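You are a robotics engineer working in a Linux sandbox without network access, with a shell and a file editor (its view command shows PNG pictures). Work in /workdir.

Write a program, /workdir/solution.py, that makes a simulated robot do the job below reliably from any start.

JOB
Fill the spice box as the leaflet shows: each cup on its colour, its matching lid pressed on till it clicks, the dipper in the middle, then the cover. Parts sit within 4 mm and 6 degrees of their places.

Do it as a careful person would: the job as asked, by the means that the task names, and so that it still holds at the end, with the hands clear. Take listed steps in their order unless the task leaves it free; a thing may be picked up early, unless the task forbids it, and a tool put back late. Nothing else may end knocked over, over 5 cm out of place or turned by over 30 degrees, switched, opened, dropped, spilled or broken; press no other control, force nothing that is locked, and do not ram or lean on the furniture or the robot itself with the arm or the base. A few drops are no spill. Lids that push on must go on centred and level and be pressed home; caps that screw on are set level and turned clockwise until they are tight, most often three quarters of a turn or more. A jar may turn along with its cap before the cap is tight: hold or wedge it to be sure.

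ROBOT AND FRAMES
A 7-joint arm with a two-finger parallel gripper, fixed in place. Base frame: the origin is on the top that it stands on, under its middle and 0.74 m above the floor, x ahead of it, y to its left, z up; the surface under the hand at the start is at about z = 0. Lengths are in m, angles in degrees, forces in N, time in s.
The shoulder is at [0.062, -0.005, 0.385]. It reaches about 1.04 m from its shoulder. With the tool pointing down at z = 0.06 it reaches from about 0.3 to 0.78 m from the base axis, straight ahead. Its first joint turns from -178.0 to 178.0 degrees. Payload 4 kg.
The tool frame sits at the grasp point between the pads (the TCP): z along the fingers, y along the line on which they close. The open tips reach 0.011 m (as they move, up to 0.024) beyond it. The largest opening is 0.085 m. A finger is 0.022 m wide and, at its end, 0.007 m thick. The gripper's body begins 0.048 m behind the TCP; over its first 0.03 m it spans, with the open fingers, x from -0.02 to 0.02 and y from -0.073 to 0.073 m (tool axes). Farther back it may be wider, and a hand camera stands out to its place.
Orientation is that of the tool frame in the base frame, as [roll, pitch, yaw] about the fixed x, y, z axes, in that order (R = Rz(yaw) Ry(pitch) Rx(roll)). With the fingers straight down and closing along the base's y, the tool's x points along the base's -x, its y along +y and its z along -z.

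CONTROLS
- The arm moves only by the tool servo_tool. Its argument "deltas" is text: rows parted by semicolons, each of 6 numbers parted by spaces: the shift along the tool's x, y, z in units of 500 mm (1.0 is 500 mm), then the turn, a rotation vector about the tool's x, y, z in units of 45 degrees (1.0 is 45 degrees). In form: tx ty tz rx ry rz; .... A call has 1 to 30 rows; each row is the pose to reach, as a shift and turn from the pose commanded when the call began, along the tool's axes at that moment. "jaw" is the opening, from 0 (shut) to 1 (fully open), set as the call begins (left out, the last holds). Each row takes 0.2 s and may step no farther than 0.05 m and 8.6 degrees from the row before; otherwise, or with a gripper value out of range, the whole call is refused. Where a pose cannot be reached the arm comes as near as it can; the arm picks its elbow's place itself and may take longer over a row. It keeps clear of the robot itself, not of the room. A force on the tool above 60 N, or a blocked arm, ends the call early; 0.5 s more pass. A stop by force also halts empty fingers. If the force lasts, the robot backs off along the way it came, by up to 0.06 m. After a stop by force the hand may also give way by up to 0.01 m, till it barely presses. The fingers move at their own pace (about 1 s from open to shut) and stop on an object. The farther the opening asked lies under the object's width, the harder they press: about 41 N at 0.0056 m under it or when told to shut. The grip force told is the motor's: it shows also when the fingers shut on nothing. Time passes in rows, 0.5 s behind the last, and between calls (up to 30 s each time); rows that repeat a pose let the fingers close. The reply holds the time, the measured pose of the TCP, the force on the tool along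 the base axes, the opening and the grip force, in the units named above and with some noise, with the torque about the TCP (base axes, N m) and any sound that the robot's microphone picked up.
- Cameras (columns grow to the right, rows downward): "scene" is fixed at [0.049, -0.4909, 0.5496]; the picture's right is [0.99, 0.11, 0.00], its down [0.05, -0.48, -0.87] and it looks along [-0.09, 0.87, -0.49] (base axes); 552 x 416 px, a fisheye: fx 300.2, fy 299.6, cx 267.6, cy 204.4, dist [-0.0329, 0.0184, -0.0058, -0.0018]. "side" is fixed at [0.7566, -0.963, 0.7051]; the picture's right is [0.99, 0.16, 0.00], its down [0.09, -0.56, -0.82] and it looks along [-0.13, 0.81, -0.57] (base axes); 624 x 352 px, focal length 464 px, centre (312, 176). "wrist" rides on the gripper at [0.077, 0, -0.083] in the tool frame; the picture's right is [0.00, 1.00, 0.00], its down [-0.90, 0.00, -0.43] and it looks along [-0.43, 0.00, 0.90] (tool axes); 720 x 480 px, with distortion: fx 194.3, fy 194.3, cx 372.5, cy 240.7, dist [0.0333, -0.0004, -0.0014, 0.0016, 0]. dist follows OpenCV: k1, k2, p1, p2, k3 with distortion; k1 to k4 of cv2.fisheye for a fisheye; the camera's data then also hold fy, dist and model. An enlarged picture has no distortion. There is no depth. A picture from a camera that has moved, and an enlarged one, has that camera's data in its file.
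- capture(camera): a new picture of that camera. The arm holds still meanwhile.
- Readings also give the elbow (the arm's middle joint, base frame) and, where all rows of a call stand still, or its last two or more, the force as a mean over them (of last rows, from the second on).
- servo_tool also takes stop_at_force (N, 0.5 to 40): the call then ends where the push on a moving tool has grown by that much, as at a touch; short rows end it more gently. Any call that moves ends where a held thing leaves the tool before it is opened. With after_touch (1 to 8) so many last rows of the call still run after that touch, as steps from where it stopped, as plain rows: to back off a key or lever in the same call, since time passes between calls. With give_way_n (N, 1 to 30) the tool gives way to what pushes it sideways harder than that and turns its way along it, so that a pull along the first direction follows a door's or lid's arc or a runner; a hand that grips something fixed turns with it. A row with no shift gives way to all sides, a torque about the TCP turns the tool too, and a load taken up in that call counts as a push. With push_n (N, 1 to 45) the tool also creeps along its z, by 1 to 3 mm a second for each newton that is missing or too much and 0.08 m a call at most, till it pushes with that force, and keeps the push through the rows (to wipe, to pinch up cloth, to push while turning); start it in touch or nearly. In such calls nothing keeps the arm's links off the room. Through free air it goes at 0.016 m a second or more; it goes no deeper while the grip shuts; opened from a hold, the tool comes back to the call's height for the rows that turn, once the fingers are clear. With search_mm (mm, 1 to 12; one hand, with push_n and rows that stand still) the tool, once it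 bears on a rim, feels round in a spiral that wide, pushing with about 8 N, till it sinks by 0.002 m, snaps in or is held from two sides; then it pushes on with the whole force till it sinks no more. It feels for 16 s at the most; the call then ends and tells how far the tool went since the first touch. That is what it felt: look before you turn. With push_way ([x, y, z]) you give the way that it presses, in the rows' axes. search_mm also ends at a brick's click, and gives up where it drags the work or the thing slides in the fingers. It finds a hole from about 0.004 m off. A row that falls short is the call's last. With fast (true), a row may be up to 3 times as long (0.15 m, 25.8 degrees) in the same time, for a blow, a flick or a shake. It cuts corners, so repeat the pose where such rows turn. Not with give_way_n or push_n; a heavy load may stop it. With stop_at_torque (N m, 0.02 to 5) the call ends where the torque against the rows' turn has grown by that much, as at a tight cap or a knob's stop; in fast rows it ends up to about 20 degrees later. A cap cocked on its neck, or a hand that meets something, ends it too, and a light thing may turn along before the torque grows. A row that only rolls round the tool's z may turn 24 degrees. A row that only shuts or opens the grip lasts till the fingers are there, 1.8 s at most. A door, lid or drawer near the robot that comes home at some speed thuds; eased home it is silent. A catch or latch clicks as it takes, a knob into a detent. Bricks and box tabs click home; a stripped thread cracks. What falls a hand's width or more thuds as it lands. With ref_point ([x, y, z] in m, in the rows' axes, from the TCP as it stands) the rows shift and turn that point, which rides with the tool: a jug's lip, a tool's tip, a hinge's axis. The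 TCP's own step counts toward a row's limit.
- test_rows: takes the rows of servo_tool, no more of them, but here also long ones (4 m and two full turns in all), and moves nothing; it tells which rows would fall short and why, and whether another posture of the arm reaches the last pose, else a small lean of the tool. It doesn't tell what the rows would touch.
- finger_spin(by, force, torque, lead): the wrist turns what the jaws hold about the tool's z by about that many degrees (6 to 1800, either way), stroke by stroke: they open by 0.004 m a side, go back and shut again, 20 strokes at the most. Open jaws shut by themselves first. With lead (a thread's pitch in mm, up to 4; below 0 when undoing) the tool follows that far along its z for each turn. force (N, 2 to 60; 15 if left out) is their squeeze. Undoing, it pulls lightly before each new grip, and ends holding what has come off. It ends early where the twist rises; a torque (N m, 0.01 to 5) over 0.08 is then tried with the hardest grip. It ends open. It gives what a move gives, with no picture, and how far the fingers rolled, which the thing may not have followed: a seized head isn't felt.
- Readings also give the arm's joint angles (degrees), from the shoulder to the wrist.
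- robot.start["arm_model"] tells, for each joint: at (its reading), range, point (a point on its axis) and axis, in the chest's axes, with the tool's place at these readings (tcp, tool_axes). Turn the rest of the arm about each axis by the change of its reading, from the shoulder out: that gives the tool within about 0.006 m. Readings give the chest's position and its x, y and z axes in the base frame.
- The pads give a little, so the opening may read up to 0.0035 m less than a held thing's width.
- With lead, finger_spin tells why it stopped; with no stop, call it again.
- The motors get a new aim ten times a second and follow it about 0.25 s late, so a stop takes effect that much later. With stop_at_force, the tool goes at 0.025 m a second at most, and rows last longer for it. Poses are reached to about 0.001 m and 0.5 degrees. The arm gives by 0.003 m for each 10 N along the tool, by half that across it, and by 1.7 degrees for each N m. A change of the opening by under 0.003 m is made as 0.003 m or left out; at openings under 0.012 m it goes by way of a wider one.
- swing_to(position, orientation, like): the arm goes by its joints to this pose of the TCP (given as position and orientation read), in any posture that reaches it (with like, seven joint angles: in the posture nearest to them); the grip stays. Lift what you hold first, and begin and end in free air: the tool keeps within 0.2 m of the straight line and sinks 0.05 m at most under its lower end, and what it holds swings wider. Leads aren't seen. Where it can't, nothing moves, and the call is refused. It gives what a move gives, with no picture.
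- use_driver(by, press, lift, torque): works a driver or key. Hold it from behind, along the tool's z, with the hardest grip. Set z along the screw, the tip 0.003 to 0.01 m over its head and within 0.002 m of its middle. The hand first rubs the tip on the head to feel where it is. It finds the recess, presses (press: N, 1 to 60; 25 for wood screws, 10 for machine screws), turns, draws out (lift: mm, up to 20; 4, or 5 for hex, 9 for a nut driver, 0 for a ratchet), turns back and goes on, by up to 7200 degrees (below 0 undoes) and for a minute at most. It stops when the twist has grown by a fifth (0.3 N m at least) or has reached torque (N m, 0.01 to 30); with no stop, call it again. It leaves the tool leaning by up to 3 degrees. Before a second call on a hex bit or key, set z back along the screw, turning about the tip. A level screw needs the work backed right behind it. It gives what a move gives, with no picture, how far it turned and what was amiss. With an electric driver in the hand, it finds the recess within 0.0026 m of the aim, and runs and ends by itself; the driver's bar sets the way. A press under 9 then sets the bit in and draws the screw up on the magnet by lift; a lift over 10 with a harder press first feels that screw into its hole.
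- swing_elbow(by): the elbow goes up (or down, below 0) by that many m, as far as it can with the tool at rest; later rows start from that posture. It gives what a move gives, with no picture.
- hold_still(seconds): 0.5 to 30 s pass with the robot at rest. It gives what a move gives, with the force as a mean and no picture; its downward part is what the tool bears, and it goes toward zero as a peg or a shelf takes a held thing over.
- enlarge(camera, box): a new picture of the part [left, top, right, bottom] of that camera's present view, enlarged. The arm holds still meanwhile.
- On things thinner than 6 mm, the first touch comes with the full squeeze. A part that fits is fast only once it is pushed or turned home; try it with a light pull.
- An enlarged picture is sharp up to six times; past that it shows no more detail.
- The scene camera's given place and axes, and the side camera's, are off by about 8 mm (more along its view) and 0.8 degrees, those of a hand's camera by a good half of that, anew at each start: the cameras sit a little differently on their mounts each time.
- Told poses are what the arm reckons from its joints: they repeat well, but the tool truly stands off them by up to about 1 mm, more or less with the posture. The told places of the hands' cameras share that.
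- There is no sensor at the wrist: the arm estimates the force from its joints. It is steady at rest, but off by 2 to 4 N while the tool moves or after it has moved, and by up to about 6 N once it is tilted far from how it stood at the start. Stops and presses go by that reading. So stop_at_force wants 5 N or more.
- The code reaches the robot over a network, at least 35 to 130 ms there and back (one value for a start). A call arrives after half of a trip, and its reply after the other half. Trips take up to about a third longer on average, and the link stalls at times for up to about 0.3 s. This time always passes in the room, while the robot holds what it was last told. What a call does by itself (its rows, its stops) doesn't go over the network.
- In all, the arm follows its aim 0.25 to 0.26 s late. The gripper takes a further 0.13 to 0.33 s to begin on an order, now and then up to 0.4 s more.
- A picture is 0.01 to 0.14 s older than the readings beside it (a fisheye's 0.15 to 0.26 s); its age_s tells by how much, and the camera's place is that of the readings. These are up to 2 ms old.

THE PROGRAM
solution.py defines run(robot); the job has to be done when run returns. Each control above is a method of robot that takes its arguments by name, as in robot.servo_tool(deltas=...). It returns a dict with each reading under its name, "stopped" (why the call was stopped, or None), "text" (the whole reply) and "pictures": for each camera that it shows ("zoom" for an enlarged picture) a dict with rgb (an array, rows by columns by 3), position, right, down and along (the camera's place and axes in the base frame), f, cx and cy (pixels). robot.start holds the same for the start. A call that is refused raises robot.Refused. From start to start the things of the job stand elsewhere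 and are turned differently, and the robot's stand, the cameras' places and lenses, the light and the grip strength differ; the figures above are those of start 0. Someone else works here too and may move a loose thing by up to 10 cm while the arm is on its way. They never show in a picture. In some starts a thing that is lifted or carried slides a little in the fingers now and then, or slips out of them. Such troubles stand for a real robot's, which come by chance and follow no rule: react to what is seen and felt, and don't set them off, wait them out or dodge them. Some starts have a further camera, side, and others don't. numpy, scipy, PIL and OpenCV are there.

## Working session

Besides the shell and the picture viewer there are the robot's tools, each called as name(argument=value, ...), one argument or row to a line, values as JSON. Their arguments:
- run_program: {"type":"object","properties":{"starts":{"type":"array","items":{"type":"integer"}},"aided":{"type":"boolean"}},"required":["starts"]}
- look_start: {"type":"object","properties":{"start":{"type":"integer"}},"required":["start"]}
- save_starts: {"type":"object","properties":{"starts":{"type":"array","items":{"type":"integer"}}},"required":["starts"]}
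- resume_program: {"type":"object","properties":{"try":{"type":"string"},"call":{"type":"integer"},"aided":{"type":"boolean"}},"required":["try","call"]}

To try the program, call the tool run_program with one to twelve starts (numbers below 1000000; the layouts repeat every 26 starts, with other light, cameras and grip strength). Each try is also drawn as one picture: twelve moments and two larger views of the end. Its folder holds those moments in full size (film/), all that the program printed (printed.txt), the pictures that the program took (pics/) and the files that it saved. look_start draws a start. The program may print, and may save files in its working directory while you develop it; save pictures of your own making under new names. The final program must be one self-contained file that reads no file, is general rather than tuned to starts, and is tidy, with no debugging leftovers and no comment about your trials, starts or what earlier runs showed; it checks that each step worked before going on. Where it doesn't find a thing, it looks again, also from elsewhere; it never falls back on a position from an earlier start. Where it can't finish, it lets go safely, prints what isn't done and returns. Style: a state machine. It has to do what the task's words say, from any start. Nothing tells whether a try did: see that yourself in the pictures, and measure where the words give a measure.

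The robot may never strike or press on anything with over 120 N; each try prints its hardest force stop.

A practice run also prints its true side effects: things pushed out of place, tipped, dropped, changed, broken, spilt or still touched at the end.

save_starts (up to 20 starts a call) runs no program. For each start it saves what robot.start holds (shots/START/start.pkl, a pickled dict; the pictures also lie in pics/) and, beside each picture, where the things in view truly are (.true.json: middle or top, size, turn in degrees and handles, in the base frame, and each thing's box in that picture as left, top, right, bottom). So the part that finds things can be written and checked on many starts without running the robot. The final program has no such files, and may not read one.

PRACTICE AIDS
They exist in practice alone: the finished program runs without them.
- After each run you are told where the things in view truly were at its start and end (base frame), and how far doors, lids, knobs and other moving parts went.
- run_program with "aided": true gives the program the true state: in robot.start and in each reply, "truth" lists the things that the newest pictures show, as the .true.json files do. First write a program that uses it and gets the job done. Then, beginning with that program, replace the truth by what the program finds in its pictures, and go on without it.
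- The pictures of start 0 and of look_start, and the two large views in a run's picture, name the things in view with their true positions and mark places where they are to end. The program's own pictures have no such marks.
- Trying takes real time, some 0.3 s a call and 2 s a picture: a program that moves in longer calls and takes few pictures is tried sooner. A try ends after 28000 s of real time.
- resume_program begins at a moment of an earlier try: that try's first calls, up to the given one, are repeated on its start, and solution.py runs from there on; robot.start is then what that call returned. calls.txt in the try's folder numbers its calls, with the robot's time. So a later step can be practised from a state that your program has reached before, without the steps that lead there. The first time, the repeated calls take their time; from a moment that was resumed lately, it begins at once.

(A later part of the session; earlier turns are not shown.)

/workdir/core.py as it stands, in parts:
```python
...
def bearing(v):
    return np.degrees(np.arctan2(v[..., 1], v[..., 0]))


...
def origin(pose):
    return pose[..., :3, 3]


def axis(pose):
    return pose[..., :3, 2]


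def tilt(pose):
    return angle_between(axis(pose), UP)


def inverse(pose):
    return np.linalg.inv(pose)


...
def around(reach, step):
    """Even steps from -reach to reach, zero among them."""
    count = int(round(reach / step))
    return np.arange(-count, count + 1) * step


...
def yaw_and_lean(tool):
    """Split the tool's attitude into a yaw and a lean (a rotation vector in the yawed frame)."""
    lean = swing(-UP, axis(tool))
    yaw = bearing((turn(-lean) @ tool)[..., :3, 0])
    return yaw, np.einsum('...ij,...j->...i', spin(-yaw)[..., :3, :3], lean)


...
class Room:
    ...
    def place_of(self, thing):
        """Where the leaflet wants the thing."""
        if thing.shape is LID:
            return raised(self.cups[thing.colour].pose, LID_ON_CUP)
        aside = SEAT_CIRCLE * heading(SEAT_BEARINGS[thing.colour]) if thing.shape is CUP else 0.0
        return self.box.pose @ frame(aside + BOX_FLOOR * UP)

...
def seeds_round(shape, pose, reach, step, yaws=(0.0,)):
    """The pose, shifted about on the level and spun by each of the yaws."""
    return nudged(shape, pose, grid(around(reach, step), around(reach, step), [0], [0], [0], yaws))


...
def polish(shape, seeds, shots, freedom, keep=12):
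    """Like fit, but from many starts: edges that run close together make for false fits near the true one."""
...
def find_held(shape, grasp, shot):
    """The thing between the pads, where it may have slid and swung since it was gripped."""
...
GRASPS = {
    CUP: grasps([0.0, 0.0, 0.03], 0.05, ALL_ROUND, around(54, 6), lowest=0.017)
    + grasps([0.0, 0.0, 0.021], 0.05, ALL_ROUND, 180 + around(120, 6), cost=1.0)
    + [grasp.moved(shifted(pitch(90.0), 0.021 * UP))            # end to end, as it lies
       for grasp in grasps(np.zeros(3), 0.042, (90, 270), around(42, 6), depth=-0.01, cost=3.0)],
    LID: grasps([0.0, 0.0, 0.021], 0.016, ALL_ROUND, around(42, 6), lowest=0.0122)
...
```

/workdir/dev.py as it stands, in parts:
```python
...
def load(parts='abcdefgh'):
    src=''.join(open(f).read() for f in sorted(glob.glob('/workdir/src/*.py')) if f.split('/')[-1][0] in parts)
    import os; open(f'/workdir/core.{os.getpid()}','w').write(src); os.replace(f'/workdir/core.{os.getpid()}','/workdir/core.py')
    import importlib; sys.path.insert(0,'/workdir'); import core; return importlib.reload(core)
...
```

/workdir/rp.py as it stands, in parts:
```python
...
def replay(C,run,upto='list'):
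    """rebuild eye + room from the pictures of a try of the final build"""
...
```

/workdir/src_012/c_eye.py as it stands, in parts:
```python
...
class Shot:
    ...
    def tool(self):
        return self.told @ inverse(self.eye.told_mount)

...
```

View /workdir/v/m1040.png

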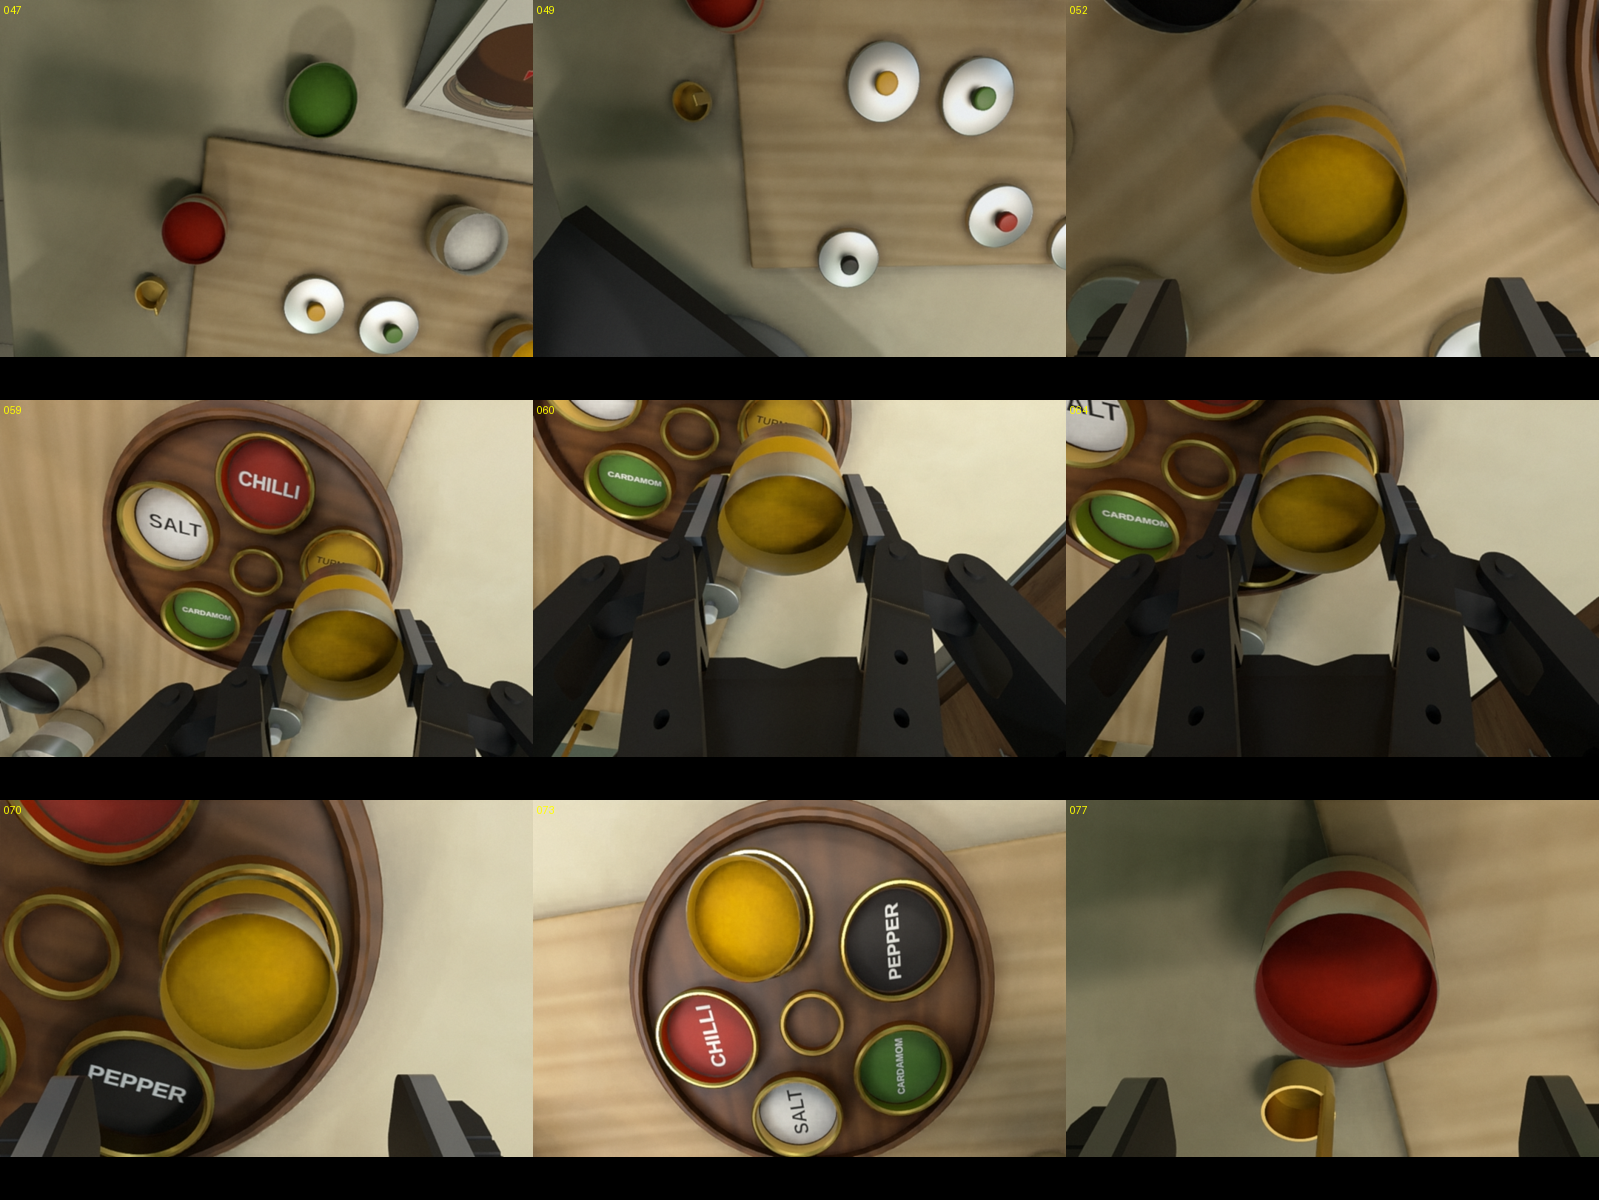

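```bash
cd /workdir && cat rp.py; cat chk.py; cat dev.py | head -60; cat runs/038_start1040/pics/064_zoom.json; ls runs/038_start1040/pics | grep -E '^0(5|6|7)' | tr '\n' ' '
```

```text
from dev import *
def replay(C,run,upto='list'):
    """rebuild eye + room from the pictures of a try of the final build"""
    fs=sorted(glob.glob(f'/workdir/runs/{run}/pics/*_zoom.png'))
    lens=json.load(open(f'/workdir/runs/{run}/pics/000_wrist.json')); lens['rgb']=np.zeros((480,720,3),np.uint8)
    cam=lambda j:C.frame(j['position'],C.Rotation.from_matrix(np.column_stack([j[k] for k in('right','down','along')])).as_matrix())
    ref=pickle.load(open('/workdir/runs/024_start45/events.pkl','rb'))['start']
    eye=fake_eye(C,ref); eye.lens=lens
    def shot(f,op=0.085):
        j=json.load(open(f[:-3]+'json')); s=C.Shot(eye,dict(j,rgb=cv2.imread(f)[...,::-1].copy()),cam(j)@C.inverse(eye.told_mount),op); s.name=f[-12:-9]; return s
    S=[shot(f) for f in fs]; room=C.Room()
    whole=[s for s in S[:20] if s.f<260]; near=[s for s in S if s not in whole]
    fresh=lambda L:[s.without([]) for s in L]
    room.box.pose=C.find_box(C.TABLE,fresh(whole[:4]))[0]
    room.box.pose=C.calibrate(eye,room.box.pose,near[:3])
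    room.cover.pose=C.find_cover(C.TABLE[C.norm(C.TABLE-C.origin(room.box.pose))>0.2],fresh(whole))[0]
    room.board.pose=C.find_board(room.box,room.cover,fresh(whole))[0]
    room.leaflet.pose=C.find_leaflet(room.board.pose,fresh(whole))[0]
    room.box.pose=C.calibrate(eye,room.box.pose,near[:6])
    room.box.pose=C.turned_by_colours(room,room.box.pose,fresh(near[3:6]))
    return eye,room,near[6:],len(whole)
def cached(C,s):
    R={**pickle.load(open('/workdir/rep0.pkl','rb')),**pickle.load(open('/workdir/rep1.pkl','rb'))}[s]; run=R['run']
    cam=lambda j:C.frame(j['position'],C.Rotation.from_matrix(np.column_stack([j[k] for k in('right','down','along')])).as_matrix())
    eye=fake_eye(C,pickle.load(open('/workdir/runs/024_start45/events.pkl','rb'))['start']); eye.mount=R['mount']; eye.calibrated=True
    S=[]
    for f in sorted(glob.glob(f'/workdir/runs/{run}/pics/*_zoom.png')):
        j=json.load(open(f[:-3]+'json')); x=C.Shot(eye,dict(j,rgb=cv2.imread(f)[...,::-1].copy()),cam(j)@C.inverse(eye.told_mount),0.085); x.name=f[-12:-9]; S.append(x)
    room=C.Room()
    for t in (room.box,room.cover,room.board,room.leaflet): t.pose=R['poses'][t.name]
    k=8 if s==1014 else 4
    return eye,room,S[:k],S[k+6:],np.array(R['dip'])/1000
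import sys,numpy as np
# start, box x y yaw, red, yellow, black, green, white (x y each), dipper x y yaw, cover x y   [mm]
for l in sys.stdin:
    v=[float(x) for x in l.split()]
    if not v: continue
    s,b,yaw=int(v[0]),np.array(v[1:3]),v[3]
    e=[np.linalg.norm(np.array(v[4+2*i:6+2*i])-b-62*np.array([np.cos(np.radians(yaw+a)),np.sin(np.radians(yaw+a))])) for i,a in enumerate((90,18,306,234,162))]
    print(s,'cups max %.1f dipper %.1f mm %.0f deg cover %.1f'%(max(e),np.linalg.norm(v[14:16]-b),(v[16]-yaw+180)%360-180,np.linalg.norm(v[17:19]-b)))
import json,numpy as np,cv2,pickle,glob,types,time,sys
def load(parts='abcdefgh'):
    src=''.join(open(f).read() for f in sorted(glob.glob('/workdir/src/*.py')) if f.split('/')[-1][0] in parts)
    import os; open(f'/workdir/core.{os.getpid()}','w').write(src); os.replace(f'/workdir/core.{os.getpid()}','/workdir/core.py')
    import importlib; sys.path.insert(0,'/workdir'); import core; return importlib.reload(core)
def draw(C,shot,items,crop=None,size=None):
    im=shot.rgb[...,::-1].copy(); k=1
    if crop is not None:
        c=shot.pixels(crop[0]); h=crop[1]*shot.scale(crop[0]); k=size/(2*h)
        M=np.array([[k,0,size/2-k*c[0]],[0,k,size/2-k*c[1]]]); im=cv2.warpAffine(im,M,(size,size),flags=cv2.INTER_CUBIC)
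    else: M=np.array([[1,0,0],[0,1,0.]])
    for shape,pose,col in items:
        px,n,w=(a[0] for a in shape.project(pose[None],shot)); cl=C.sample(shot.clear,px)
        for p,ww,c in zip(px@M[:,:2].T+M[:,2],w,cl):
            if ww>0.3 and np.abs(p).max()<3000: cv2.circle(im,(int(p[0]*16),int(p[1]*16)),16,col if c>0.99 else (128,128,128),-1,cv2.LINE_AA,4)
    return im
def sheet(ims,cols,out):
    h=max(i.shape[0] for i in ims); w=max(i.shape[1] for i in ims); rows=(len(ims)+cols-1)//cols
    S=np.zeros((rows*h,cols*w,3),np.uint8)
    for k,i in enumerate(ims): S[k//cols*h:k//cols*h+i.shape[0],k%cols*w:k%cols*w+i.shape[1]]=i
    cv2.imwrite(out,S)
def label(im,t): cv2.putText(im,t,(3,14),0,0.45,(0,0,0),3); cv2.putText(im,t,(3,14),0,0.45,(0,255,255),1); return im
def fake_eye(C,start):
    robot=types.SimpleNamespace(start=start); arm=C.Arm(robot); return C.Eye(arm)
def survey(C,path):
    D=pickle.load(open(path,'rb')); eye=fake_eye(C,D['start'])
    S={}
    for r in D['log']: S.setdefault(r['what'],[]).append(C.Shot(eye,r['pic'],C.camera_pose(r['pic'])@C.inverse(eye.told_mount),r['opening']))
    T={k:C.shifted(C.spin(float(t['yaw'])),[*t['centre'][:2],t['foot_top_z'][0]]) for k,t in D['truth'].items() if 'foot_top_z' in t}
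    return eye,S,T,D['truth']
def err(C,p,t,per=360):
    if p is None: return 'None'
    return '%s %.1f'%(((p-t)[:3,3]*1000).round(1),(C.bearing(p[:3,0])-C.bearing(t[:3,0])+per/2)%per-per/2)
NAMES={'yellow cup':'turmeric cup','red cup':'chilli cup','white cup':'salt cup','green cup':'cardamom cup','black cup':'pepper cup','dipper':'brass dipper','cover':'spice box cover','box':'spice box',**{f'{c} lid':f'{c} knobbed lid' for c in('yellow','red','white','green','black')}}
def centre(C,t): return C.origin(t.pose)+C.axis(t.pose)*max(s[2] for s in t.shape.solids)/2
def events(C,run):
    D=pickle.load(open(f'/workdir/runs/{run}/events.pkl','rb')); out=[]
    files=sorted(glob.glob(f'/workdir/runs/{run}/pics/*_zoom.png'),key=lambda f:int(f.split('/')[-1].split('_')[0]))
    files=files[-len(D['ev']):]
    for e,f in zip(D['ev'],files):
        e=types.SimpleNamespace(**e); e.file=f; j=json.load(open(f[:-3]+'json')); assert abs(j['f']-e.pic['f'])<0.2,(f,e.call); e.start=D['start']; out.append(e)
    return out
def shot_of(C,e,error=None):
    eye=fake_eye(C,e.start); eye.mount=eye.told_mount@(e.error if error is None else error); eye.calibrated=e.cal
    tool=e.tool if hasattr(e,'tool') else C.frame(e.pic['position'],C.Rotation.from_matrix(np.column_stack([e.pic[k] for k in('right','down','along')])).as_matrix())@C.inverse(eye.told_mount)
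    return C.Shot(eye,dict(e.pic,rgb=cv2.imread(e.file)[...,::-1].copy()),tool,e.opening)
def room_of(C,e):
    room=C.Room()
    for t in [room.box,room.board,room.leaflet]+room.parts: t.pose,t.placed=e.poses[t.name]
    return room,next(t for t in [room.box]+room.parts if t.name==e.thing)
{"position": [0.5775, -0.2923, 0.1536], "right": [-0.4397, -0.8981, -0.0046], "down": [-0.8037, 0.3913, 0.4484], "along": [-0.4009, 0.2008, -0.8938], "f": 377.4, "cx": 345.4, "cy": 45.9, "age_s": 0.076}052_zoom.json 052_zoom.png 059_zoom.json 059_zoom.png 060_zoom.json 060_zoom.png 064_zoom.json 064_zoom.png 070_zoom.json 070_zoom.png 073_zoom.json 073_zoom.png 077_zoom.json 077_zoom.png 
```

```bash
cd /workdir && sed -n 1648,1698p solution.py; grep -n "def find_held" -A32 solution.py
```

```text
            self.arm.go(backed(self.arm.aim), step=0.02)
        except Trouble:                     # the way it came is open in any case
            self.arm.go(raised(self.arm.aim, STAND_OFF), step=0.02)

    def lower_and_let_go(self):
        self.arm.feel(raised(self.arm.aim, -self.arm.aim[2, 3]), TOUCH, step=0.004)
        self.thing.pose = self.held_pose()
        self.let_go()

    # Looking

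    def view(self, point, radius, distance, seen_from=(), along=None):
        """Go where the point can be seen from this far, and take a picture."""
        self.straighten()
        self.move(viewpoint(self.room, self.eye, self.arm.aim, point, distance, seen_from, along), opening=FULL_OPENING)
        return self.eye.look(point, radius)

    def new_view(self, point, radius, distance, along=None):
        """Like view, from another side than the last times."""
        earlier = [tool for at, tool in self.searches if norm(at - point) < 0.05]
        shot = self.view(point, radius, distance, earlier[-3:], along)
        self.searches.append((point, shot.tool))
        return shot

    def side_view(self, seen_from=()):
        """A close picture of the part: facing the handle of a standing dipper, or an end of a tumbled cup."""
        thing, along = self.thing, None
        if thing.shape is DIPPER and tilt(thing.pose) < 45:
            along = np.outer([0.3], thing.pose[:3, 0]) - UP
        elif thing.shape is CUP and thing.lost_at is not None and not self.views:
            along = np.outer([0.8, -0.8], axis(thing.pose)) - UP if abs(tilt(thing.pose) - 90) < 25 else ASLANT
        return self.view(thing.middle, thing.shape.radius + 0.015, 0.2, seen_from, along)

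    def look_at_thing(self):
        return self.eye.look(self.thing.middle, self.thing.shape.radius + 0.015)

    def scan(self, name, finder):
        """Take overviews, ring by ring round the robot, till the finder is sure of its thing."""
        while True:
            pose, share = finder([shot.without([]) for shot in self.overviews])
            if share > SURE:
                return pose
            if not self.rings:
                raise Trouble(f'the {name} is not to be seen')
            reach, lean, bearings = self.rings.pop(0)
            for side in np.copysign(1.0, self.arm.aim[1, 3]) * np.array(bearings):
                self.move(hand_pose(reach * heading(side) + [SHOULDER[0], 0.0, 0.35], side, lean), opening=FULL_OPENING)
                self.overviews.append(self.eye.enlarge(WHOLE_VIEW))

    def study_box(self, shots, distance):
        """Add three pictures of the box from unlike sides, and calibrate the camera on all of them."""
1173:def find_held(shape, grasp, shot):
1174-    """The thing between the pads, where it may have slid and swung since it was gripped."""
1175-    pads = frame((fingertip(grasp.width) - 0.005) * UP)
1176-    slides = grid(around(0.01, 0.002), [0.0], around(0.014, 0.002), around(27, 3))
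1177-    seeds = shot.tool @ pads @ shifted(pitch(slides[:, 3]), slides[:, :3]) @ inverse(grasp.tool @ pads)
1178-    freedom = freedoms((1, 0.4, 1), (0.3, 0.6, 0 if shape.round else 0.6))
1179-    freedom = (freedom.reshape(-1, 3) @ shot.tool[:3, :3].T).reshape(-1, 6)
1180-    slight = (norm(slides[:, :3]) < 0.003) & (np.abs(slides[:, 3]) < 4)
1181-    (pose, share), slid = (polish(shape, some, [shot], freedom, 25) for some in (seeds[slight], seeds[~slight]))
1182-    if slid[1] > share + 0.02:
1183-        pose, share = slid
1184-    return twinned(pose, shot.tool @ inverse(grasp.tool)) if shape.round else pose, share
1185-
1186-
1187-def settled(shape, pose, shot, levels):
1188-    """The pose moved along the line of sight till the thing rests on a level, unless it is well above."""
1189-    sight = unit(shape.middle(pose) - origin(shot.pose))
1190-    drop = min(np.array(levels) - carry(pose, shape.skin)[:, 2].min(), key=abs)
1191-    return shifted(pose, sight * drop / sight[2]) if drop > -0.015 else pose
1192-
1193-
1194-def brass(points, shot):
1195-    """From 0 to 1, how deep a yellow the picture shows at these points; orange is none."""
1196-    red, blue, _ = np.moveaxis(shot.tints(points), -1, 0)
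1197-    return np.clip((-0.45 - blue) / 0.4, 0.0, 1.0) * (red > 0.02) * (red < -0.62 * blue) * shot.shows(points)
1198-
1199-
1200-def brass_round(hubs, shot):
1201-    """Above 0 where there is enough brass round a point for the dipper's bowl to be there."""
1202-    return brass(hubs[:, None] + disc(0.009, 0.0)[:, :3], shot).mean(1) - 0.3
1203-
1204-
1205-def judged(shape, shots, pose, share):
```

```bash
cd /workdir && cat > t1040.py <<'EOF'
from rp import *
np.set_printoptions(precision=1,suppress=True)
C=load()
eye,room,S,_=replay(C,'038_start1040')
S={s.name:s for s in S}
print('box',C.origin(room.box.pose)*1000,C.bearing(room.box.pose[:3,0]))
cup=[c for c in room.cups if 'yellow' in c.name][0]
def box(s):
    pose,share=C.polish(C.BOX,C.seeds_round(C.BOX,room.box.pose,0.012,0.001,C.around(4,1)),[s],C.SLIDES_AND_SPINS)
    print(s.name,'box',C.origin(pose)*1000,round(float(C.bearing(pose[:3,0])),1),round(share,2)); return pose
for n in('059','060','064'): S[n].opening=0.048
place=room.place_of(cup); print('place',C.origin(place)*1000)
for n in('059','060','064','070','073'):
    s=S[n]; print(n,'tool',C.origin(s.tool)*1000,C.yaw_and_lean(s.tool))
    box(s)
    if n in('059','060','064'):
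        yaw,lean=C.yaw_and_lean(s.tool)
        gs=[g for g in C.GRASPS[C.CUP][:456]]
        best=min(gs,key=lambda g:C.tilt(s.tool@C.inverse(g.tool)))
        pose,share=C.find_held(C.CUP,best,s)
        print('   held',C.origin(pose)*1000,'tilt',round(float(C.tilt(pose)),1),C.axis(pose)*100,round(share,2),'in tool',C.origin(C.inverse(s.tool)@pose)*1000)
EOF
OMP_NUM_THREADS=1 python3 t1040.py
```

```text
box [ 531.2 -200.4   12. ] -131.5443657681835
place [ 506.4 -257.2   24. ]
059 tool [ 505.5 -258.9  115.9] (np.float64(-26.65949342715292), array([-0.1, -0.2,  0. ]))
059 box [ 532.1 -200.    12. ] -130.9 0.46
   held [ 506.8 -258.1   77.5] tilt 1.2 [ -2.    0.8 100. ] 0.77 in tool [ 0.7 -1.3 38.4]
060 tool [ 505.6 -258.6  116.1] (np.float64(-26.624501976925607), array([-0.1, -0.2,  0. ]))
060 box [ 532.4 -200.4   12. ] -130.7 0.44
   held [ 506.7 -257.9   77.7] tilt 1.1 [ -1.8   0.8 100. ] 0.77 in tool [ 0.6 -1.2 38.4]
064 tool [ 507.3 -258.8   71.6] (np.float64(-26.070551895013114), array([0.2, 1.1, 0. ]))
064 box [ 532.6 -200.5   12. ] -131.1 0.47
   held [ 508.4 -257.5   33.8] tilt 0.8 [ -0.6  -1.2 100. ] 0.8 in tool [ 1.2 -1.5 37.8]
070 tool [ 511.7 -257.3  132.8] (np.float64(-26.12640280921293), array([-0.2,  0.7,  0. ]))
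070 box [ 538.1 -201.8   12. ] -134.5 0.62
073 tool [ 550.1 -186.4  169.3] (np.float64(-142.8818075201777), array([0. , 1.7, 0. ]))
073 box [ 537.9 -202.5   12. ] -134.6 0.7
```

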